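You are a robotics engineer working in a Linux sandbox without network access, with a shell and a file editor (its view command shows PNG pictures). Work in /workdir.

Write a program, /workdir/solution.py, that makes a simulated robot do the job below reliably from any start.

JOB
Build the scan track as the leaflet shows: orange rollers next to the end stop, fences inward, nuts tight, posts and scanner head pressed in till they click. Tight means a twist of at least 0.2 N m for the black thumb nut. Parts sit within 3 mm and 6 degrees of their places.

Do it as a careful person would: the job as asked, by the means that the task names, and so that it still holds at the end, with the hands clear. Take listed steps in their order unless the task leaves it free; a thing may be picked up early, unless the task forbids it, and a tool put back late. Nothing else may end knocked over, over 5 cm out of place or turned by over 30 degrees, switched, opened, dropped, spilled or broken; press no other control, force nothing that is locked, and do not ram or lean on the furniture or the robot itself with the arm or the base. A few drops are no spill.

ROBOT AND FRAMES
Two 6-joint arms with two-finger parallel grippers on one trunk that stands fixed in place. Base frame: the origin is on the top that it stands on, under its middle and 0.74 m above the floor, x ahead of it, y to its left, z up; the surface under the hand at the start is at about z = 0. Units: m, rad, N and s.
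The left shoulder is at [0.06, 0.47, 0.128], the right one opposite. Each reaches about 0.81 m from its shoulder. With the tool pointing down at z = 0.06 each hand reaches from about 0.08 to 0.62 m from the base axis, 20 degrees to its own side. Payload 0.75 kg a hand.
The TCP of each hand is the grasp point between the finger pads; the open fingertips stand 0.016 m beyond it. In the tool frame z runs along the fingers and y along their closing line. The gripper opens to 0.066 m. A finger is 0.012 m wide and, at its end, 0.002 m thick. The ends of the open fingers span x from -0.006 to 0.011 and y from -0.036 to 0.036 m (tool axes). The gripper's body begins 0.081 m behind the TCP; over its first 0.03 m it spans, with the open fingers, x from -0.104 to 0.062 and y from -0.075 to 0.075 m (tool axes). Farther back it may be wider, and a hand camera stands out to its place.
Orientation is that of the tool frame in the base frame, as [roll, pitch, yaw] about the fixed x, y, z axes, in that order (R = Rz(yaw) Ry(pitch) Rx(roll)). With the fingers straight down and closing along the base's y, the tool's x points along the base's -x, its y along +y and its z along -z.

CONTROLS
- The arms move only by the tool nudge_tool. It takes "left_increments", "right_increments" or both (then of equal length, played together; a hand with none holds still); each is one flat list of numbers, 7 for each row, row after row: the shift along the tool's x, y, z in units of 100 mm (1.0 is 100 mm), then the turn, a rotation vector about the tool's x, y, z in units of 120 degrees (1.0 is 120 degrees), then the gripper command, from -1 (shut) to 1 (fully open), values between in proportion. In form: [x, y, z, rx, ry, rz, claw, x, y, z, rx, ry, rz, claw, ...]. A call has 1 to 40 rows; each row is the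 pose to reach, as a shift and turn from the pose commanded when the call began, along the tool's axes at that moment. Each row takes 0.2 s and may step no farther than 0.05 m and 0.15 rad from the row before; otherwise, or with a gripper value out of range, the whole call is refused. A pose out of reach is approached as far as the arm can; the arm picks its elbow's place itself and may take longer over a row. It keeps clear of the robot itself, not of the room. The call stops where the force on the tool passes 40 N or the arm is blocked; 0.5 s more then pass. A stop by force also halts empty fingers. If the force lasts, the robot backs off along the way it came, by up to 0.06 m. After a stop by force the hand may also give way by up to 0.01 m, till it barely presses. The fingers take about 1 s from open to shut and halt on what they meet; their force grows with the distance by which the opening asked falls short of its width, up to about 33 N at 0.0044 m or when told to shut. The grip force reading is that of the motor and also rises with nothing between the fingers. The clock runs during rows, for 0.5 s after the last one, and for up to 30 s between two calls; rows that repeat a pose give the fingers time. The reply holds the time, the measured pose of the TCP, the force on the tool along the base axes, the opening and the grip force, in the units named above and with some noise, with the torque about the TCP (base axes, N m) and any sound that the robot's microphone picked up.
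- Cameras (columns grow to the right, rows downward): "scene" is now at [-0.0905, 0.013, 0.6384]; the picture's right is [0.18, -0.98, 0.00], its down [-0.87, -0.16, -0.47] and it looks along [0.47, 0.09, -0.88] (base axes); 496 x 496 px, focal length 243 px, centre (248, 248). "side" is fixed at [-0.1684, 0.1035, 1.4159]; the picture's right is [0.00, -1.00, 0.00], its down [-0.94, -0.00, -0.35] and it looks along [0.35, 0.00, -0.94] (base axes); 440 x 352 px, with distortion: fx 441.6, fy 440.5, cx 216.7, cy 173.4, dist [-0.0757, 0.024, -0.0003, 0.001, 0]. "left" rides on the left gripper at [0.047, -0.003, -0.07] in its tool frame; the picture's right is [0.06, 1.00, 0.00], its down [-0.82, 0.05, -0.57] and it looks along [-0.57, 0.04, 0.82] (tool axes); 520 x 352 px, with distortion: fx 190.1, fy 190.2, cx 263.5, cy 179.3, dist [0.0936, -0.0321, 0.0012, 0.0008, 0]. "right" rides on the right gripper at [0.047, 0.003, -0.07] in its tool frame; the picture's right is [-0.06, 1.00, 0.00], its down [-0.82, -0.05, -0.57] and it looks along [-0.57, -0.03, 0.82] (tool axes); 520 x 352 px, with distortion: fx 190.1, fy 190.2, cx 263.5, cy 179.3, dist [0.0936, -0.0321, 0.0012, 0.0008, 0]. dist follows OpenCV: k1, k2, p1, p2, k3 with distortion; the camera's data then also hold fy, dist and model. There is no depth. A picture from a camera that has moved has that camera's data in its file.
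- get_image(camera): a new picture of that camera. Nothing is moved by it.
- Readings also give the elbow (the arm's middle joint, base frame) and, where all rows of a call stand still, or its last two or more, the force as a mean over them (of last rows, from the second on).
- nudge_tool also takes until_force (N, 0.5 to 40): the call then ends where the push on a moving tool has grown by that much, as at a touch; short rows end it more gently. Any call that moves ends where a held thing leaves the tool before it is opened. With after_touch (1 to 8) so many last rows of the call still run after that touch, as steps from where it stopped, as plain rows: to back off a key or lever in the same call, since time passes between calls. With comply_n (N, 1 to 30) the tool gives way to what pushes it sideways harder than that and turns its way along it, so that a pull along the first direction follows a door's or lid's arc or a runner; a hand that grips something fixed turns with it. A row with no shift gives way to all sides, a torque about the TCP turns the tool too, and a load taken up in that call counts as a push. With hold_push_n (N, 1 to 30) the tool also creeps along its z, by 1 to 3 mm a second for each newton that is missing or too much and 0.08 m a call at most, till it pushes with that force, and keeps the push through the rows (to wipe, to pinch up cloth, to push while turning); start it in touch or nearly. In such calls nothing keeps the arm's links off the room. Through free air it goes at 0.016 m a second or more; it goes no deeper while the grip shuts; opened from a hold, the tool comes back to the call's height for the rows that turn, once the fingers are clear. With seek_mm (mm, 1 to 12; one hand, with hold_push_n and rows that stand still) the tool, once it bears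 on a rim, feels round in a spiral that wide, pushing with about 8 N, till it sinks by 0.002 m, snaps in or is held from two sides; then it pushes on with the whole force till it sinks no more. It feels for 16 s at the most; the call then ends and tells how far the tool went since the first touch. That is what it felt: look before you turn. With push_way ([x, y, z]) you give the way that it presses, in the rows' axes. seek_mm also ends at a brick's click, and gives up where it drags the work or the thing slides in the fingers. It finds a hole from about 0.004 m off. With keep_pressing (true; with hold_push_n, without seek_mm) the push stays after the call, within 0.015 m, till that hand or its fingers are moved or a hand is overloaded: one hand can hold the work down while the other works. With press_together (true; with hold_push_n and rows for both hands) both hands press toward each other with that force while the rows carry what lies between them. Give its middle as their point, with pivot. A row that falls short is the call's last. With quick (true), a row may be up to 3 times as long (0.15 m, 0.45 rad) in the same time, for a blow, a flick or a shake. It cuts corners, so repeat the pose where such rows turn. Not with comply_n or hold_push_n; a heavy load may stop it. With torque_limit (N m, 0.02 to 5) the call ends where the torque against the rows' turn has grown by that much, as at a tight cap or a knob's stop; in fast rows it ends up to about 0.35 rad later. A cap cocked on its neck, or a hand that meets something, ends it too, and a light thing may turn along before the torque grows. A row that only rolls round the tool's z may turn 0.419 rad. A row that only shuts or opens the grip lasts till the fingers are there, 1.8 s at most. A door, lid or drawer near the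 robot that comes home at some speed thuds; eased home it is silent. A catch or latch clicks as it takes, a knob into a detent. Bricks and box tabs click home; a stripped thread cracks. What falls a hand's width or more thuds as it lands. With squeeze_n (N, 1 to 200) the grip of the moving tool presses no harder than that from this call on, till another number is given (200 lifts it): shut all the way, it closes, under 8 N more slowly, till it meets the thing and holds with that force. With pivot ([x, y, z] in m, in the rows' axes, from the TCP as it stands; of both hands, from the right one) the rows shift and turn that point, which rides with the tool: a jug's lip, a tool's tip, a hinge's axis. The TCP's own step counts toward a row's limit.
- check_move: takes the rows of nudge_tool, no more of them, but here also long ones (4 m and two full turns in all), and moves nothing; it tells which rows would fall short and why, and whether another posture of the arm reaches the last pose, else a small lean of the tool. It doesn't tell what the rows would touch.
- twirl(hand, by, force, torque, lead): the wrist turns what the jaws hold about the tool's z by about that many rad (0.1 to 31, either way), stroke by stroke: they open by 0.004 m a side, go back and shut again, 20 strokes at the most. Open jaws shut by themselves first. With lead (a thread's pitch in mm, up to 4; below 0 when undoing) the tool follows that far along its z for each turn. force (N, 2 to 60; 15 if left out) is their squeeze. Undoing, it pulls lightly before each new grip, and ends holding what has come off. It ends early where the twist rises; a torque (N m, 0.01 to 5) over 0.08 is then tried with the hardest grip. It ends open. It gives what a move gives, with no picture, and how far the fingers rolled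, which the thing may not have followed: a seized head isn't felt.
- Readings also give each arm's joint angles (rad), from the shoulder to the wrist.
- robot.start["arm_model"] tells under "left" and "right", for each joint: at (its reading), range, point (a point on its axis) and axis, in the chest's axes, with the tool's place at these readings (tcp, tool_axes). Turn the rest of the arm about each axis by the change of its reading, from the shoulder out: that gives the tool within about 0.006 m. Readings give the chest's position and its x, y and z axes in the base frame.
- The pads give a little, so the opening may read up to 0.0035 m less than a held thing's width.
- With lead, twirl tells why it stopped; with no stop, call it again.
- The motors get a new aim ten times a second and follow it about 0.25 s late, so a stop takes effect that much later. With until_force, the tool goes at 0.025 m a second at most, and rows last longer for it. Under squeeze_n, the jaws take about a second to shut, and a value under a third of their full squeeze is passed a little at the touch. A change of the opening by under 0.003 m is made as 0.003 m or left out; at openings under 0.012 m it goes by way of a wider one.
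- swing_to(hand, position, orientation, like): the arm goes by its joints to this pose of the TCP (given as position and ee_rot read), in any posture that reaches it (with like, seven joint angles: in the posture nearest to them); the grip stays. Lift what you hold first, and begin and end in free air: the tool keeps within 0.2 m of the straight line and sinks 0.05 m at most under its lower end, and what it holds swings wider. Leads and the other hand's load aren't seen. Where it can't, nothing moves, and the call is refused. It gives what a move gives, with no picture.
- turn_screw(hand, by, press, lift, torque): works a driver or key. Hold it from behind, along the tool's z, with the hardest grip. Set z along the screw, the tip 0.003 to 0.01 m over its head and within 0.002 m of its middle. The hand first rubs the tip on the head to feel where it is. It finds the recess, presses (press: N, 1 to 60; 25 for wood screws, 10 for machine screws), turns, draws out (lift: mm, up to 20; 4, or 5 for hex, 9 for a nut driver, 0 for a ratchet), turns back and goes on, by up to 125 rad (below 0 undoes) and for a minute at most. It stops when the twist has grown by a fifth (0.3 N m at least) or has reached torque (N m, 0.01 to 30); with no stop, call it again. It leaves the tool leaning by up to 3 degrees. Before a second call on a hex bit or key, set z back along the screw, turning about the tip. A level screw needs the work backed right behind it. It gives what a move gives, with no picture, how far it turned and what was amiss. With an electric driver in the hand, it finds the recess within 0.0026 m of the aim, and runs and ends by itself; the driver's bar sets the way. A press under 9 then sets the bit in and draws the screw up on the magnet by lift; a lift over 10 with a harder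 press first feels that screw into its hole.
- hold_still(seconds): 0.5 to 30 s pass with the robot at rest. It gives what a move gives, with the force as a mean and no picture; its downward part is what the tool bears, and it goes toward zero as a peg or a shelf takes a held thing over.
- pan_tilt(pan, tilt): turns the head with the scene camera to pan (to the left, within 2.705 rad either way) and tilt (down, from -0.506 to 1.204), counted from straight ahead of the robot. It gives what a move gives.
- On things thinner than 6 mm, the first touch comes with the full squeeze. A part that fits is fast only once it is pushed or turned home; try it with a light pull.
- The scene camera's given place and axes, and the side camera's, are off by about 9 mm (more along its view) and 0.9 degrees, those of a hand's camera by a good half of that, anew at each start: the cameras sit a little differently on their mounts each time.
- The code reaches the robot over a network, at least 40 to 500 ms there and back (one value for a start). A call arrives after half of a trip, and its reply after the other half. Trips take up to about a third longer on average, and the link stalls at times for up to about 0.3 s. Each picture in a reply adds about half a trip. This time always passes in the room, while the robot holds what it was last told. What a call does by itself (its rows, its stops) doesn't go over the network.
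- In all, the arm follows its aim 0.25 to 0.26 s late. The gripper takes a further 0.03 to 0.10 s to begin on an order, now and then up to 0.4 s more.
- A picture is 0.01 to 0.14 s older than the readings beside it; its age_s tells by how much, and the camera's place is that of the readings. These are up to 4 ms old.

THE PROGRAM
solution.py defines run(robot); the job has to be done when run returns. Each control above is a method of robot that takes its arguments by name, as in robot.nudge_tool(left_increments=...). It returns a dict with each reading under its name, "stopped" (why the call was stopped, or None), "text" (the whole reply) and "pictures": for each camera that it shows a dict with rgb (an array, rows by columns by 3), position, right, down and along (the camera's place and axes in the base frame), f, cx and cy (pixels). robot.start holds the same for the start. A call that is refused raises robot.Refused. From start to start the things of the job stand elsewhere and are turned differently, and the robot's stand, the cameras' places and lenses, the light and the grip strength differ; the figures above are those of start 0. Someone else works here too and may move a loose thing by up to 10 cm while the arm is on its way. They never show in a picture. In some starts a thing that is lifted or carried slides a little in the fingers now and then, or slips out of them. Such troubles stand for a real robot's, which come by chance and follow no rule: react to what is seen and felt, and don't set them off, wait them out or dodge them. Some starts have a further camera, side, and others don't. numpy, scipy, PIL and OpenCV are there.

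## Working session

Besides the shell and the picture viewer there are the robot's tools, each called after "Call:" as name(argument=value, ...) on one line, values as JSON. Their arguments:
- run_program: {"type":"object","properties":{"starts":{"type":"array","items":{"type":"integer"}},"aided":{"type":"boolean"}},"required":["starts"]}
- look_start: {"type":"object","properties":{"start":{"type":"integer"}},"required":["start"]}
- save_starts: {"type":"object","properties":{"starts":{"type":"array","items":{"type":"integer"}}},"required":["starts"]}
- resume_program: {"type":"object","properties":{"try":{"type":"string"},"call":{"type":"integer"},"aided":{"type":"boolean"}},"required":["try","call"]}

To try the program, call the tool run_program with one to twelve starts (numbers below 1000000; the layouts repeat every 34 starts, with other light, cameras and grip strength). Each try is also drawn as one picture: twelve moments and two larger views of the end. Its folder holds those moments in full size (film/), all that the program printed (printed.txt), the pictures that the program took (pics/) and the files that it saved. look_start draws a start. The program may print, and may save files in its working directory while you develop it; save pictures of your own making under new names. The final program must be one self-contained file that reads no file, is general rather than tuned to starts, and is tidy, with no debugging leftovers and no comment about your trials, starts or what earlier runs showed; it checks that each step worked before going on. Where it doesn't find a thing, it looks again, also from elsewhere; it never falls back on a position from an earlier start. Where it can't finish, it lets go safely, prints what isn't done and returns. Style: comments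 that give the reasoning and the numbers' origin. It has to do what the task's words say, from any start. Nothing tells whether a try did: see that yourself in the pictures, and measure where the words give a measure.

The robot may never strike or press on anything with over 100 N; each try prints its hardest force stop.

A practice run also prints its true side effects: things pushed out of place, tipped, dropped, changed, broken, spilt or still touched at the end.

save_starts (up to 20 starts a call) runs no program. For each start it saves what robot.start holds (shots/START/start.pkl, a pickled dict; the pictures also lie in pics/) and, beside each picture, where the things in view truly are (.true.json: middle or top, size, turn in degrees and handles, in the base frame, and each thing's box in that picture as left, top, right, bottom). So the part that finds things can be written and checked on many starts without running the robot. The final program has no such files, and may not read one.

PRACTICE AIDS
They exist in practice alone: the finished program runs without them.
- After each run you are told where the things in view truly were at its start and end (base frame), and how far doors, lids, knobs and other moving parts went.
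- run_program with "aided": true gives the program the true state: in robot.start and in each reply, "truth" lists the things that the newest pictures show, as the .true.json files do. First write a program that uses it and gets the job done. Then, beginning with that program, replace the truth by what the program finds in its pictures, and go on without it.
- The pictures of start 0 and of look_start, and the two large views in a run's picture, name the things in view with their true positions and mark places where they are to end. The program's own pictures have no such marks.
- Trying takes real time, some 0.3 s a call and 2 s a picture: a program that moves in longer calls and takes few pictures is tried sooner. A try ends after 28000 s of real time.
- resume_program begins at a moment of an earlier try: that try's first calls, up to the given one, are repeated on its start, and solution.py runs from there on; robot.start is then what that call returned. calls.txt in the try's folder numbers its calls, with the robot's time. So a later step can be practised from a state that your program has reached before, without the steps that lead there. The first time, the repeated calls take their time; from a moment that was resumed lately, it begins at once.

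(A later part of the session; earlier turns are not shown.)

Call:
run_program(starts=[1,3,9,10,26,31,50,53])

```text
start 1: the program ran to its end; ended at 2139 s after 1503 calls; force stops 0; side effects: none; picture: runs/017_start1/film.png
truly, at the start (base frame, m): track frame middle [0.227, 0.225, 0.03], turned -10.0 degrees; steel roller middle [0.278, 0.54, 0.024], turned -180.0 degrees; steel roller middle [0.368, 0.54, 0.024], turned 0.0 degrees; steel roller middle [0.416, 0.54, 0.024], turned -180.0 degrees; steel roller middle [0.506, 0.54, 0.024], turned 0.0 degrees; steel roller middle [0.554, 0.54, 0.024], turned -180.0 degrees; brake roller middle [0.322, 0.54, 0.024], turned 0.0 degrees; brake roller middle [0.46, 0.54, 0.024], turned 0.0 degrees; end stop middle [0.643, -0.113, 0.033], turned 63.0 degrees; guide rail middle [0.498, 0.202, 0.015], turned -93.0 degrees; guide rail middle [0.566, 0.255, 0.015], turned -90.0 degrees; arch beam middle [0.384, -0.1, 0.008], turned -90.0 degrees; black thumb nut middle [0.15, 0.008, 0.007], turned 91.0 degrees; black thumb nut middle [0.236, -0.045, 0.007], turned 53.0 degrees; black thumb nut middle [0.244, 0.035, 0.007], turned 98.0 degrees; black thumb nut middle [0.337, 0.025, 0.007], turned 93.0 degrees
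truly, at the end (base frame, m): track frame middle [0.227, 0.225, 0.03], turned -9.0 degrees; steel roller middle [0.117, 0.245, 0.038], turned -9.0 degrees; steel roller middle [0.211, 0.229, 0.038], turned 171.0 degrees; steel roller middle [0.259, 0.221, 0.038], turned -9.0 degrees; steel roller middle [0.164, 0.236, 0.038], turned 171.0 degrees; steel roller middle [0.069, 0.253, 0.038], turned -9.0 degrees; brake roller middle [0.354, 0.205, 0.038], turned 171.0 degrees; brake roller middle [0.307, 0.213, 0.038], turned 171.0 degrees; end stop middle [0.394, 0.198, 0.04], turned 171.0 degrees; guide rail middle [0.199, 0.152, 0.06], turned -9.0 degrees; guide rail middle [0.225, 0.302, 0.06], turned 171.0 degrees; arch beam middle [0.384, -0.1, 0.008], turned -90.0 degrees; black thumb nut middle [0.106, 0.323, 0.058], turned 115.0 degrees; black thumb nut middle [0.343, 0.283, 0.057], turned 177.0 degrees; black thumb nut middle [0.081, 0.173, 0.058], turned 90.0 degrees; black thumb nut middle [0.318, 0.133, 0.058], turned -45.0 degrees
a post is not where it was; trying again
a post is not where it was; trying again
a post is not where it was; trying again
the post does not stay put; trying again
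the fingers missed the post; trying again
a post is not where it was; trying again
a post is not where it was; trying again
a post is not where it was; trying again
the fingers missed the post; trying again
the fingers missed the post; trying again
stopped: a post is not where it was. Not done: post, beam, scanner head

start 3: the program ran to its end; ended at 1523 s after 884 calls; force stops 1, the hardest at 40 N; side effects: none; picture: runs/017_start3/film.png
truly, at the start (base frame, m): track frame middle [0.295, 0.048, 0.03], turned -93.0 degrees; steel roller middle [0.228, 0.34, 0.024], turned 180.0 degrees; steel roller middle [0.318, 0.34, 0.024], turned 0.0 degrees; steel roller middle [0.366, 0.34, 0.024], turned 180.0 degrees; steel roller middle [0.456, 0.34, 0.024], turned 0.0 degrees; steel roller middle [0.504, 0.34, 0.024], turned 180.0 degrees; brake roller middle [0.272, 0.34, 0.024], turned 0.0 degrees; brake roller middle [0.41, 0.34, 0.024], turned 0.0 degrees; end stop middle [0.547, -0.293, 0.033], turned -6.0 degrees; guide rail middle [0.466, 0.042, 0.015], turned -93.0 degrees; guide rail middle [0.516, 0.055, 0.015], turned -90.0 degrees; arch beam middle [0.36, -0.32, 0.008], turned -87.0 degrees; black thumb nut middle [0.217, -0.22, 0.007], turned -51.0 degrees; black thumb nut middle [0.068, -0.257, 0.007], turned 34.0 degrees; black thumb nut middle [0.265, -0.187, 0.007], turned 80.0 degrees; black thumb nut middle [0.301, -0.258, 0.007], turned -133.0 degrees
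truly, at the end (base frame, m): track frame middle [0.294, 0.049, 0.03], turned -93.0 degrees; steel roller middle [0.294, 0.063, 0.038], turned -93.0 degrees; steel roller middle [0.299, 0.16, 0.038], turned 87.0 degrees; steel roller middle [0.297, 0.111, 0.038], turned -93.0 degrees; steel roller middle [0.303, 0.207, 0.038], turned -93.0 degrees; steel roller middle [0.292, 0.015, 0.038], turned 87.0 degrees; brake roller middle [0.287, -0.08, 0.038], turned -93.0 degrees; brake roller middle [0.291, -0.033, 0.038], turned 87.0 degrees; end stop middle [0.284, -0.12, 0.04], turned -93.0 degrees; guide rail middle [0.22, 0.067, 0.06], turned -93.0 degrees; guide rail middle [0.37, 0.059, 0.06], turned 87.0 degrees; arch beam middle [0.294, 0.064, 0.155], turned 177.0 degrees; black thumb nut middle [0.225, 0.187, 0.058], turned 83.0 degrees; black thumb nut middle [0.365, -0.06, 0.058], turned 29.0 degrees; black thumb nut middle [0.377, 0.18, 0.058], turned 81.0 degrees; black thumb nut middle [0.213, -0.052, 0.057], turned 126.0 degrees
a nut is not where it was; trying again
the frame is not where it was; trying again
the scan track is built

start 9: the program ran to its end; ended at 1405 s after 897 calls; force stops 0; side effects: none; picture: runs/017_start9/film.png
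truly, at the start (base frame, m): track frame middle [0.241, -0.034, 0.03], turned -86.0 degrees; steel roller middle [0.178, 0.29, 0.024], turned -180.0 degrees; steel roller middle [0.268, 0.29, 0.024], turned 0.0 degrees; steel roller middle [0.316, 0.29, 0.024], turned -180.0 degrees; steel roller middle [0.406, 0.29, 0.024], turned 0.0 degrees; steel roller middle [0.454, 0.29, 0.024], turned -180.0 degrees; brake roller middle [0.222, 0.29, 0.024], turned 0.0 degrees; brake roller middle [0.36, 0.29, 0.024], turned 0.0 degrees; end stop middle [0.438, -0.316, 0.033], turned 18.0 degrees; guide rail middle [0.413, 0.005, 0.015], turned -90.0 degrees; guide rail middle [0.455, -0.056, 0.015], turned 91.0 degrees; arch beam middle [0.297, -0.396, 0.008], turned 92.0 degrees; black thumb nut middle [0.014, -0.248, 0.007], turned 156.0 degrees; black thumb nut middle [0.152, -0.381, 0.007], turned -1.0 degrees; black thumb nut middle [0.142, -0.257, 0.007], turned -86.0 degrees; black thumb nut middle [0.237, -0.307, 0.007], turned 65.0 degrees
truly, at the end (base frame, m): track frame middle [0.241, -0.034, 0.03], turned -86.0 degrees; steel roller middle [0.233, 0.077, 0.038], turned -86.0 degrees; steel roller middle [0.239, -0.019, 0.038], turned 94.0 degrees; steel roller middle [0.244, -0.068, 0.038], turned -86.0 degrees; steel roller middle [0.23, 0.125, 0.038], turned 94.0 degrees; steel roller middle [0.236, 0.029, 0.038], turned -86.0 degrees; brake roller middle [0.25, -0.163, 0.038], turned -86.0 degrees; brake roller middle [0.245, -0.116, 0.038], turned 94.0 degrees; end stop middle [0.251, -0.203, 0.04], turned 94.0 degrees; guide rail middle [0.164, -0.025, 0.06], turned -86.0 degrees; guide rail middle [0.316, -0.014, 0.06], turned 94.0 degrees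; arch beam middle [0.239, -0.019, 0.155], turned -176.0 degrees; black thumb nut middle [0.308, 0.105, 0.058], turned -177.0 degrees; black thumb nut middle [0.172, -0.144, 0.058], turned -61.0 degrees; black thumb nut middle [0.156, 0.095, 0.058], turned -91.0 degrees; black thumb nut middle [0.323, -0.134, 0.058], turned -78.0 degrees
the right hand met something: out of reach; trying again
the right arm was stopped on its way: out of reach; trying again
the scan track is built

start 10: the program ran to its end; ended at 1520 s after 897 calls; force stops 0; side effects: none; picture: runs/017_start10/film.png
truly, at the start (base frame, m): track frame middle [0.3, 0.14, 0.03], turned -90.0 degrees; steel roller middle [0.228, 0.44, 0.024], turned -180.0 degrees; steel roller middle [0.318, 0.44, 0.024], turned 0.0 degrees; steel roller middle [0.366, 0.44, 0.024], turned -180.0 degrees; steel roller middle [0.456, 0.44, 0.024], turned 0.0 degrees; steel roller middle [0.504, 0.44, 0.024], turned -180.0 degrees; brake roller middle [0.272, 0.44, 0.024], turned 0.0 degrees; brake roller middle [0.41, 0.44, 0.024], turned 0.0 degrees; end stop middle [0.483, -0.22, 0.033], turned 6.0 degrees; guide rail middle [0.462, 0.117, 0.015], turned -93.0 degrees; guide rail middle [0.516, 0.155, 0.015], turned -90.0 degrees; arch beam middle [0.347, -0.23, 0.008], turned -83.0 degrees; black thumb nut middle [0.107, 0.087, 0.007], turned -141.0 degrees; black thumb nut middle [0.197, -0.11, 0.007], turned -176.0 degrees; black thumb nut middle [0.263, -0.083, 0.007], turned 97.0 degrees; black thumb nut middle [0.253, -0.221, 0.007], turned 158.0 degrees
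truly, at the end (base frame, m): track frame middle [0.3, 0.14, 0.03], turned -90.0 degrees; steel roller middle [0.299, 0.108, 0.038], turned -90.0 degrees; steel roller middle [0.301, 0.251, 0.038], turned 90.0 degrees; steel roller middle [0.299, 0.299, 0.038], turned -90.0 degrees; steel roller middle [0.3, 0.155, 0.038], turned 90.0 degrees; steel roller middle [0.299, 0.203, 0.038], turned -90.0 degrees; brake roller middle [0.3, 0.059, 0.038], turned 90.0 degrees; brake roller middle [0.301, 0.011, 0.038], turned 90.0 degrees; end stop middle [0.301, -0.028, 0.04], turned 90.0 degrees; guide rail middle [0.223, 0.154, 0.06], turned -90.0 degrees; guide rail middle [0.375, 0.155, 0.06], turned 90.0 degrees; arch beam middle [0.299, 0.154, 0.155], turned 0.0 degrees; black thumb nut middle [0.376, 0.275, 0.058], turned 113.0 degrees; black thumb nut middle [0.376, 0.035, 0.058], turned -1.0 degrees; black thumb nut middle [0.224, 0.275, 0.058], turned 64.0 degrees; black thumb nut middle [0.224, 0.035, 0.057], turned 26.0 degrees
the nut has left the fingers; trying again
the scan track is built

start 26: the program ran to its end; ended at 1532 s after 900 calls; force stops 0; side effects: none; picture: runs/017_start26/film.png
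truly, at the start (base frame, m): track frame middle [0.336, 0.048, 0.03], turned -82.0 degrees; steel roller middle [0.278, 0.34, 0.024], turned -180.0 degrees; steel roller middle [0.368, 0.34, 0.024], turned 0.0 degrees; steel roller middle [0.416, 0.34, 0.024], turned -180.0 degrees; steel roller middle [0.506, 0.34, 0.024], turned 0.0 degrees; steel roller middle [0.554, 0.34, 0.024], turned -180.0 degrees; brake roller middle [0.322, 0.34, 0.024], turned 0.0 degrees; brake roller middle [0.46, 0.34, 0.024], turned 0.0 degrees; end stop middle [0.671, -0.246, 0.033], turned -106.0 degrees; guide rail middle [0.523, 0.069, 0.015], turned -90.0 degrees; guide rail middle [0.566, 0.055, 0.015], turned -90.0 degrees; arch beam middle [0.402, -0.362, 0.008], turned -93.0 degrees; black thumb nut middle [0.137, -0.117, 0.007], turned -87.0 degrees; black thumb nut middle [0.194, -0.204, 0.007], turned -103.0 degrees; black thumb nut middle [0.266, -0.197, 0.007], turned 58.0 degrees; black thumb nut middle [0.346, -0.298, 0.007], turned 77.0 degrees
truly, at the end (base frame, m): track frame middle [0.335, 0.047, 0.03], turned -82.0 degrees; steel roller middle [0.326, 0.109, 0.038], turned -82.0 degrees; steel roller middle [0.333, 0.062, 0.038], turned 98.0 degrees; steel roller middle [0.339, 0.014, 0.038], turned -82.0 degrees; steel roller middle [0.318, 0.157, 0.038], turned -82.0 degrees; steel roller middle [0.313, 0.204, 0.038], turned 98.0 degrees; brake roller middle [0.354, -0.081, 0.038], turned -82.0 degrees; brake roller middle [0.347, -0.032, 0.038], turned -82.0 degrees; end stop middle [0.36, -0.119, 0.04], turned -82.0 degrees; guide rail middle [0.259, 0.051, 0.06], turned -82.0 degrees; guide rail middle [0.409, 0.074, 0.06], turned 98.0 degrees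; arch beam middle [0.332, 0.062, 0.155], turned 8.0 degrees; black thumb nut middle [0.391, 0.192, 0.058], turned 20.0 degrees; black thumb nut middle [0.275, -0.068, 0.058], turned 125.0 degrees; black thumb nut middle [0.425, -0.046, 0.058], turned 111.0 degrees; black thumb nut middle [0.241, 0.17, 0.058], turned 17.0 degrees
the scan track is built

start 31: the program ran to its end; ended at 1403 s after 842 calls; force stops 0; side effects: none; picture: runs/017_start31/film.png
truly, at the start (base frame, m): track frame middle [0.355, 0.056, 0.03], turned -89.0 degrees; steel roller middle [0.278, 0.34, 0.024], turned -180.0 degrees; steel roller middle [0.368, 0.34, 0.024], turned 0.0 degrees; steel roller middle [0.416, 0.34, 0.024], turned -180.0 degrees; steel roller middle [0.506, 0.34, 0.024], turned 0.0 degrees; steel roller middle [0.554, 0.34, 0.024], turned -180.0 degrees; brake roller middle [0.322, 0.34, 0.024], turned 0.0 degrees; brake roller middle [0.46, 0.34, 0.024], turned 0.0 degrees; end stop middle [0.611, -0.301, 0.033], turned 6.0 degrees; guide rail middle [0.523, 0.071, 0.015], turned -91.0 degrees; guide rail middle [0.566, 0.055, 0.015], turned -90.0 degrees; arch beam middle [0.582, -0.441, 0.008], turned -174.0 degrees; black thumb nut middle [0.157, -0.079, 0.007], turned 81.0 degrees; black thumb nut middle [0.323, -0.165, 0.007], turned -51.0 degrees; black thumb nut middle [0.253, -0.247, 0.007], turned -20.0 degrees; black thumb nut middle [0.421, -0.191, 0.007], turned 76.0 degrees
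truly, at the end (base frame, m): track frame middle [0.355, 0.056, 0.03], turned -89.0 degrees; steel roller middle [0.356, 0.023, 0.038], turned -89.0 degrees; steel roller middle [0.355, 0.071, 0.038], turned -89.0 degrees; steel roller middle [0.354, 0.119, 0.038], turned 91.0 degrees; steel roller middle [0.354, 0.214, 0.038], turned -89.0 degrees; steel roller middle [0.353, 0.167, 0.038], turned 91.0 degrees; brake roller middle [0.356, -0.073, 0.038], turned -89.0 degrees; brake roller middle [0.357, -0.025, 0.038], turned -89.0 degrees; end stop middle [0.359, -0.114, 0.04], turned -89.0 degrees; guide rail middle [0.28, 0.069, 0.06], turned -89.0 degrees; guide rail middle [0.431, 0.072, 0.06], turned 91.0 degrees; arch beam middle [0.582, -0.441, 0.008], turned -174.0 degrees; black thumb nut middle [0.429, 0.192, 0.058], turned -35.0 degrees; black thumb nut middle [0.433, -0.048, 0.058], turned 39.0 degrees; black thumb nut middle [0.277, 0.19, 0.058], turned 110.0 degrees; black thumb nut middle [0.281, -0.05, 0.058], turned 126.0 degrees
the right arm cannot reach on in a straight line; trying again
the frame is not where it was; trying again
a post is not where it was; trying again
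a post is not where it was; trying again
a post is not where it was; trying again
a post is not where it was; trying again
a post is not where it was; trying again
stopped: a post is not where it was. Not done: post, beam, scanner head

start 50: the program ran to its end; ended at 1589 s after 1002 calls; force stops 0; side effects: none; picture: runs/017_start50/film.png
truly, at the start (base frame, m): track frame middle [0.36, 0.159, 0.03], turned -89.0 degrees; steel roller middle [0.278, 0.44, 0.024], turned -180.0 degrees; steel roller middle [0.368, 0.44, 0.024], turned 0.0 degrees; steel roller middle [0.416, 0.44, 0.024], turned -180.0 degrees; steel roller middle [0.506, 0.44, 0.024], turned 0.0 degrees; steel roller middle [0.554, 0.44, 0.024], turned -180.0 degrees; brake roller middle [0.322, 0.44, 0.024], turned 0.0 degrees; brake roller middle [0.46, 0.44, 0.024], turned 0.0 degrees; end stop middle [0.542, -0.194, 0.033], turned 16.0 degrees; guide rail middle [0.521, 0.152, 0.015], turned -90.0 degrees; guide rail middle [0.566, 0.155, 0.015], turned -90.0 degrees; arch beam middle [0.405, -0.222, 0.008], turned -91.0 degrees; black thumb nut middle [0.159, -0.003, 0.007], turned 71.0 degrees; black thumb nut middle [0.171, -0.126, 0.007], turned -157.0 degrees; black thumb nut middle [0.251, -0.071, 0.007], turned 53.0 degrees; black thumb nut middle [0.205, -0.2, 0.007], turned -72.0 degrees
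truly, at the end (base frame, m): track frame middle [0.359, 0.16, 0.03], turned -89.0 degrees; steel roller middle [0.357, 0.223, 0.038], turned -89.0 degrees; steel roller middle [0.359, 0.174, 0.038], turned 91.0 degrees; steel roller middle [0.356, 0.27, 0.038], turned -89.0 degrees; steel roller middle [0.358, 0.127, 0.038], turned 91.0 degrees; steel roller middle [0.355, 0.319, 0.038], turned -89.0 degrees; brake roller middle [0.359, 0.079, 0.038], turned 91.0 degrees; brake roller middle [0.361, 0.03, 0.038], turned 91.0 degrees; end stop middle [0.364, -0.009, 0.04], turned 91.0 degrees; guide rail middle [0.282, 0.172, 0.06], turned -89.0 degrees; guide rail middle [0.435, 0.176, 0.06], turned 91.0 degrees; arch beam middle [0.359, 0.175, 0.155], turned 1.0 degrees; black thumb nut middle [0.431, 0.296, 0.058], turned -52.0 degrees; black thumb nut middle [0.285, 0.053, 0.058], turned 48.0 degrees; black thumb nut middle [0.279, 0.293, 0.058], turned -77.0 degrees; black thumb nut middle [0.437, 0.056, 0.057], turned 40.0 degrees
the frame is not where it was; trying again
the fingers missed a nut on its stud; trying again
the frame is not where it was; trying again
the frame is not where it was; trying again
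the scan track is built

start 53: the program ran to its end; ended at 722 s after 450 calls; force stops 0; side effects: none; picture: runs/017_start53/film.png
truly, at the start (base frame, m): track frame middle [0.197, 0.223, 0.03], turned 13.0 degrees; steel roller middle [0.228, 0.49, 0.024], turned 180.0 degrees; steel roller middle [0.318, 0.49, 0.024], turned 0.0 degrees; steel roller middle [0.366, 0.49, 0.024], turned 180.0 degrees; steel roller middle [0.456, 0.49, 0.024], turned 0.0 degrees; steel roller middle [0.504, 0.49, 0.024], turned 180.0 degrees; brake roller middle [0.272, 0.49, 0.024], turned 0.0 degrees; brake roller middle [0.41, 0.49, 0.024], turned 0.0 degrees; end stop middle [0.56, -0.127, 0.033], turned 31.0 degrees; guide rail middle [0.464, 0.208, 0.015], turned -91.0 degrees; guide rail middle [0.516, 0.205, 0.015], turned -90.0 degrees; arch beam middle [0.359, -0.107, 0.008], turned -94.0 degrees; black thumb nut middle [0.199, -0.055, 0.007], turned 9.0 degrees; black thumb nut middle [0.098, -0.056, 0.007], turned -180.0 degrees; black thumb nut middle [0.293, -0.027, 0.007], turned -31.0 degrees; black thumb nut middle [0.289, -0.175, 0.007], turned -31.0 degrees
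truly, at the end (base frame, m): track frame middle [0.197, 0.223, 0.03], turned 13.0 degrees; steel roller middle [0.136, 0.21, 0.038], turned 13.0 degrees; steel roller middle [0.089, 0.198, 0.038], turned -167.0 degrees; steel roller middle [0.042, 0.186, 0.038], turned 13.0 degrees; steel roller middle [0.182, 0.221, 0.038], turned -167.0 degrees; steel roller middle [0.229, 0.23, 0.038], turned 13.0 degrees; brake roller middle [0.276, 0.241, 0.038], turned -167.0 degrees; brake roller middle [0.322, 0.253, 0.038], turned -167.0 degrees; end stop middle [0.361, 0.263, 0.04], turned -167.0 degrees; guide rail middle [0.165, 0.294, 0.06], turned -167.0 degrees; guide rail middle [0.328, 0.186, 0.068], turned -13.0 degrees; arch beam middle [0.359, -0.107, 0.008], turned -94.0 degrees; black thumb nut middle [0.199, -0.055, 0.007], turned 9.0 degrees; black thumb nut middle [0.098, -0.056, 0.007], turned -180.0 degrees; black thumb nut middle [0.293, -0.027, 0.007], turned -31.0 degrees; black thumb nut middle [0.289, -0.175, 0.007], turned -31.0 degrees
the rail does not go into its place; trying again
a rail is not where it was; trying again
a rail is not where it was; trying again
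a rail is not where it was; trying again
a rail is not where it was; trying again
a rail is not where it was; trying again
stopped: a rail is not where it was. Not done: rail, nut, nut, nut, nut, post, post, beam, scanner head
```

View /workdir/runs/017_start26/film.png

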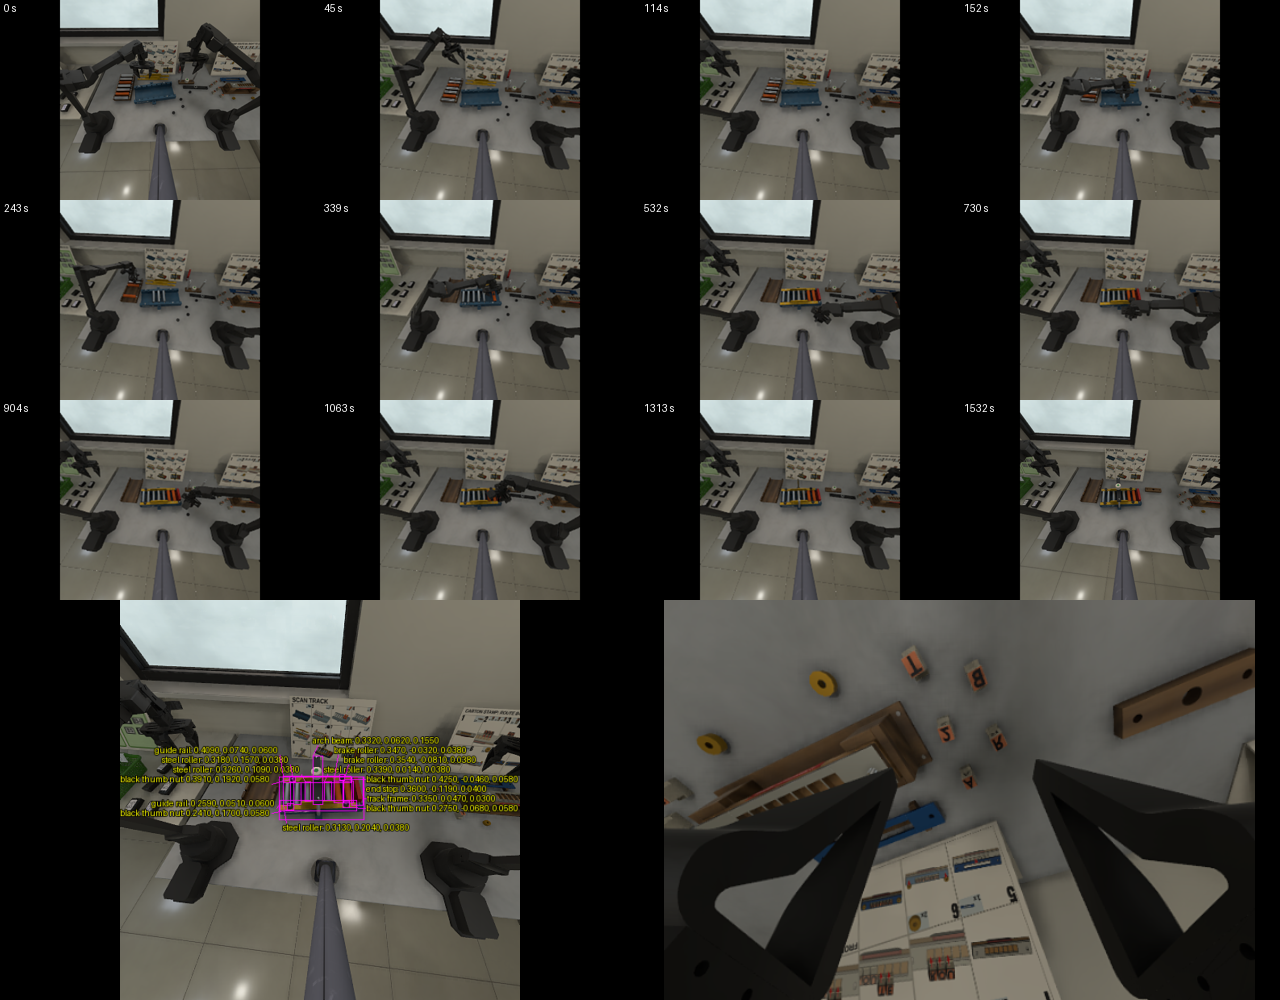

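```bash
cd /workdir && cp -r src /workdir/src_017 && for d in runs/017*; do echo "== $d $(tail -1 $d/dev.log)"; grep "TROUBLE\|heard\|REFUSED" $d/dev.log | cut -c1-110 | head -24 | sed 's/TEXT nudge_tool//' | tr '\n' ';'; echo; done
```

```text
== runs/017_start1 #1503 END real 2535 s
#1348 TROUBLE a post is not where it was;#1354 TROUBLE a post is not where it was;#1364 TROUBLE a post is not where it was;#1379 TROUBLE the post does not stay put;#1419  heard: snap;#1443 TROUBLE the fingers missed the post;#1449 TROUBLE a post is not where it was;#1457 TROUBLE a post is not where it was;#1461 TROUBLE a post is not where it was;#1477 TROUBLE the fingers missed the post;#1496 TROUBLE the fingers missed the post;#1502 TROUBLE a post is not where it was;
== runs/017_start10 #897 END real 1878 s
#525 TROUBLE the nut has left the fingers;#754  heard: snap;#797  heard: snap;#892  heard: snap;
== runs/017_start26 #900 END real 1983 s
#713  heard: snap;#761  heard: snap;#895  heard: snap;
== runs/017_start3 #884 END real 1902 s
#306 TROUBLE a nut is not where it was;#447 TROUBLE the frame is not where it was;#750  heard: snap;#803  heard: snap;#879  heard: snap;
== runs/017_start31 #842 END real 1741 s
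#592 TROUBLE the right arm cannot reach on in a straight line;#759  heard: snap;#794 TROUBLE the frame is not where it was;#797 TROUBLE setting down the stand is not where it was;#800 TROUBLE setting down the stand is not where it was;#803 TROUBLE setting down the stand is not where it was;#817 TROUBLE a post is not where it was;#821 TROUBLE a post is not where it was;#827 TROUBLE a post is not where it was;#833 TROUBLE a post is not where it was;#837 TROUBLE a post is not where it was;#841 TROUBLE a post is not where it was;
== runs/017_start50 #1002 END real 2001 s
#58 TROUBLE the frame is not where it was;#629 TROUBLE the fingers missed a nut on its stud;#787  heard: snap;#804 TROUBLE the frame is not where it was;#866  heard: snap;#930 TROUBLE the frame is not where it was;#997  heard: snap;
== runs/017_start53 #450 END real 790 s
#419 TROUBLE the rail does not go into its place;#429 TROUBLE a rail is not where it was;#433 TROUBLE a rail is not where it was;#437 TROUBLE a rail is not where it was;#441 TROUBLE a rail is not where it was;#445 TROUBLE a rail is not where it was;#449 TROUBLE a rail is not where it was;
== runs/017_start9 #897 END real 1842 s
#605 TROUBLE the right hand met something: out of reach;#620 TROUBLE the right arm was stopped on its way: out of reach;#767  heard: snap;#820  heard: snap;#892  heard: snap;
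```

```bash
cd /workdir && cat > tools/lg.sh <<'EOF'
#!/bin/bash
# lg.sh run from to [width]
awk -F'[# ]' -v a=$2 -v b=$3 '$2>=a && $2<=b' /workdir/runs/$1/dev.log | sed -e 's/ sd \[[^]]*\]//' -e 's/nudge_tool //' -e 's/(the readings are from after the stop); the commanded pose is now the measured one//' | cut -c1-${4:-170}
EOF
chmod +x tools/lg.sh; tools/lg.sh 017_start3 444 452; echo; tools/lg.sh 017_start31 788 800; echo; tools/lg.sh 017_start50 42 62; echo;  tools/lg.sh 017_start50 802 808;  tools/lg.sh 017_start50 928 934; cat tools/dbg.py
```

```text
#444   closed 23.0 33.2 [-0.1 -0.4 0.4|0.1 -0.1 0.2] [ 0.38 -1.04  4.01]
#445   lifted 23.0 [ 0.4 -0.5 -1.9]
#447   fit frame (292.8 48.7 4.2|yaw -92.7 tilt 0.1) moved [-1.2 0.7 0.2|0.0 0.0 0.1] score 0.00 [0. 0. 0.] col 0.14
#447 TROUBLE the frame is not where it was
#448 SET DOWN nut cost 7.1 (175.0 175.0 0.0|yaw 0.0 tilt 0.0)
#450   fit nut (178.0 172.7 29.6|yaw 0.0 tilt 0.9) moved [0.1 0.7 1.1|0.2 -0.1 -0.0] score 0.47 [0.51 0.63 0.47] col 0.76
#452   over [ 0.1  -0.73  0.46] [ 0.1 -0.4  2.1]

#791   over [5.35 1.48 7.39] [-1.9 -5.1  4.7]
#792   down 16.0 [ 5.68  4.13 26.83] [ 1.5 -2.   9.5]
#794   fit frame (355.6 56.8 4.8|yaw -89.3 tilt 0.2) moved [-0.0 -0.0 0.0|0.0 -0.0 0.0] score 0.00 [0. 0. 0.] col 0.23
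#794 TROUBLE the frame is not where it was
#795 SET DOWN post cost 10.3 (470.5 -216.2 20.8|yaw -0.2 tilt 0.1)
#797   fit stand (470.5 -278.5 0.2|yaw -0.1 tilt 0.2) moved [0.0 0.0 -0.0|-0.0 0.0 0.0] score 0.00 [0. 0. 0.] col 0.04
#797 TROUBLE setting down the stand is not where it was
#798 SET DOWN post cost 108.0 (470.5 -216.2 20.8|yaw -0.2 tilt 0.1)
#800   fit stand (470.5 -278.5 0.2|yaw -0.1 tilt 0.2) moved [0.0 0.0 -0.0|-0.0 0.0 0.0] score 0.00 [0. 0. 0.] col 0.04
#800 TROUBLE setting down the stand is not where it was

#44   fit frame (361.4 157.7 6.2|yaw -88.5 tilt 0.3) moved [-0.4 2.0 1.2|-0.3 -0.0 0.8] score 0.60 [0.6  0.6  0.61] col 0.90
#46   detect frame 1 (382.8 157.3 4.9|yaw -89.3 tilt 0.5) 0.31
#46   detect leaflet 1 (595.2 120.6 6.7|yaw -0.4 tilt 29.3) 0.41
#46   detect tray 1 (414.3 437.9 2.1|yaw -179.9 tilt 0.7) 0.34
#46   detect stand 1 (469.3 -182.2 -0.3|yaw 0.5 tilt 0.3) 0.60
#46   detect rail 2 (521.2 150.2 -0.3|yaw -90.7 tilt 0.0) 0.49 (565.6 152.8 -0.7|yaw -90.3 tilt 0.1) 0.48
#46   detect end stop 1 (540.1 -198.8 -0.5|yaw 19.9 tilt 0.2) 0.49
#46   detect beam 1 (404.4 -224.9 -0.1|yaw -91.2 tilt 0.2) 0.62
#46   detect nut 4 (168.6 -127.1 0.1|yaw -108.5 tilt 0.0) 0.52 (203.1 -202.3 0.0|yaw -83.2 tilt 0.0) 0.50 (156.6 -3.9 -0.3|yaw -146.2 tilt 0.0) 0.48 (249.2 -72.9 -0.1|yaw
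#46 CHECKPOINT steel roller real 123 s
#46 PLAN steel roller left cost 0.0 final True (552.4 449.8 31.6|yaw 90.1 tilt 179.3) (371.5 124.2 44.1|yaw -179.3 tilt 179.5)
#48   fit steel roller (554.9 437.2 23.1|yaw -90.3 tilt 0.5) moved [0.7 2.5 -2.3|0.0 -0.3 -0.4] score 0.46 [0.6  0.46 0.6 ] col 0.88
#50   fit steel roller (554.5 436.8 23.3|yaw -90.2 tilt 0.3) moved [0.4 -0.4 0.2|-0.0 -0.3 0.1] score 0.37 [0.67 0.37 0.58] col 0.83
#50   fit steel roller (554.5 436.8 22.9|yaw -90.2 tilt 0.4) moved [0.4 -0.3 -0.2|-0.0 -0.7 0.0] score 0.36 [0.73 0.36 0.59] col 0.84
#51   pick 24 [-1.12 -0.32 -1.58] [2.  0.6 1.4]
#53   pick 10 [-0.81 -0.1  -2.16] [2.4 1.  0.5]
#54   pick 0 [-0.1  -0.9   1.29] [1.1 0.  2.1]
#55   closed 26.8 23.3 [-1.0 -0.5 0.1|-0.2 -0.3 0.2] [-0.49  0.13  2.09]
#56   lifted 26.8 [ 0.3  0.1 -2.8]
#58   fit frame (382.7 157.6 5.5|yaw -89.5 tilt 0.5) moved [-0.2 -0.1 0.6|0.0 -0.0 -0.2] score 0.03 [0.2  0.03 0.25] col 0.43
#58 TROUBLE the frame is not where it was
#59 SET DOWN steel roller cost 9.6 (554.5 436.8 23.3|yaw -90.2 tilt 0.3)
#61   fit steel roller (556.5 437.6 57.9|yaw -90.1 tilt 0.2) moved [-1.1 -0.0 0.3|-0.0 -0.0 0.3] score 0.31 [0.53 0.51 0.31] col 0.53
#61   fit steel roller (556.5 437.6 57.9|yaw -90.1 tilt 0.4) moved [-1.1 -0.0 0.3|0.2 0.1 0.3] score 0.35 [0.52 0.51 0.35] col 0.53

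#802   lifted 14.6 [-5.   7.9 -1.9]
#804   fit frame (357.5 157.4 5.2|yaw -88.9 tilt 0.2) moved [0.0 0.0 0.0|-0.0 0.0 -0.0] score 0.00 [0. 0. 0.] col 0.15
#804 TROUBLE the frame is not where it was
#805 SET DOWN post cost 23.2 (467.9 -121.0 21.8|yaw -0.3 tilt 0.3)
#807   fit stand (467.3 -182.6 1.4|yaw -0.4 tilt 0.1) moved [-0.3 0.2 0.1|-0.0 -0.0 -0.1] score 0.47 [0.47 0.61 0.63] col 0.24
#807   fit post (469.4 -118.7 59.2|yaw -59.9 tilt 0.7) moved [-1.0 0.1 -0.3|0.1 -0.1 0.0] score 0.44 [0.44 0.47 0.57] col 0.07
#928   lifted 40.4 [ 0.   0.2 -2.5]
#930   fit frame (359.6 158.7 5.1|yaw -88.9 tilt 0.6) moved [-1.4 1.5 0.3|0.1 -0.0 0.0] score 0.00 [0. 0. 0.] col 0.19
#930 TROUBLE the frame is not where it was
#931 TEXT right hand out of reach, approached as far as the arm can: row 2 (row 2: the arm is stretched; short by 0.011 m and 0.0 rad)
#931 SET DOWN scanner head cost 25.1 (468.7 -182.9 21.3|yaw -0.4 tilt 0.4)
#934   fit stand (468.8 -181.4 1.0|yaw -0.3 tilt 0.1) moved [0.1 0.9 -0.2|0.0 -0.4 0.0] score 0.48 [0.48 0.52 0.6 ] col 0.31
#934   fit scanner head (469.5 -186.0 64.1|yaw 75.4 tilt 9.5) moved [-0.3 0.8 1.5|0.4 -8.9 0.2] score 0.38 [0.58 0.39 0.38] col 0.49
#934   fit scanner head (468.8 -188.9 65.3|yaw 75.4 tilt 9.2) moved [-3.2 0.7 2.8|-0.1 -8.6 0.1] score 0.31 [0.45 0.35 0.31] col 0.82
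import cv2,glob,sys,numpy as np
# dbg.py run cols scale name...
run,cols,sc=sys.argv[1],int(sys.argv[2]),float(sys.argv[3])
ims=[]
for n in sys.argv[4:]:
    box=None
    if ':' in n: n,*box=n.split(':'); box=[2*int(b) for b in box]
    r=run
    if '/' in n: r,n=n.split('/')
    f=sorted(glob.glob(f'/workdir/runs/{r}/dbg/*{n}*'))[0]; im=cv2.imread(f)
    if box: im=im[box[1]:box[3],box[0]:box[2]]
    ims.append(cv2.resize(im,None,fx=sc,fy=sc,interpolation=cv2.INTER_AREA if sc<1 else cv2.INTER_CUBIC))
h=max(i.shape[0] for i in ims);w=max(i.shape[1] for i in ims)
ims=[np.pad(i,((0,h-i.shape[0]),(0,w-i.shape[1]),(0,0))) for i in ims]
while len(ims)%cols: ims.append(np.zeros_like(ims[0]))
cv2.imwrite('/workdir/view/a.png',np.vstack([np.hstack(ims[i:i+cols]) for i in range(0,len(ims),cols)]))
```

```bash
cd /workdir && ls && wc -l src/*.py
```

```text
build.py
dev
pics
runs
shots
solution.py
src
src_017
start0
tools
view
    99 src/00_geometry.py
   226 src/10_arm.py
   346 src/20_vision.py
   282 src/30_kit.py
   228 src/40_bench.py
   158 src/45_plan.py
   174 src/50_survey.py
   384 src/60_job.py
   130 src/90_dev.py
  2027 total
```

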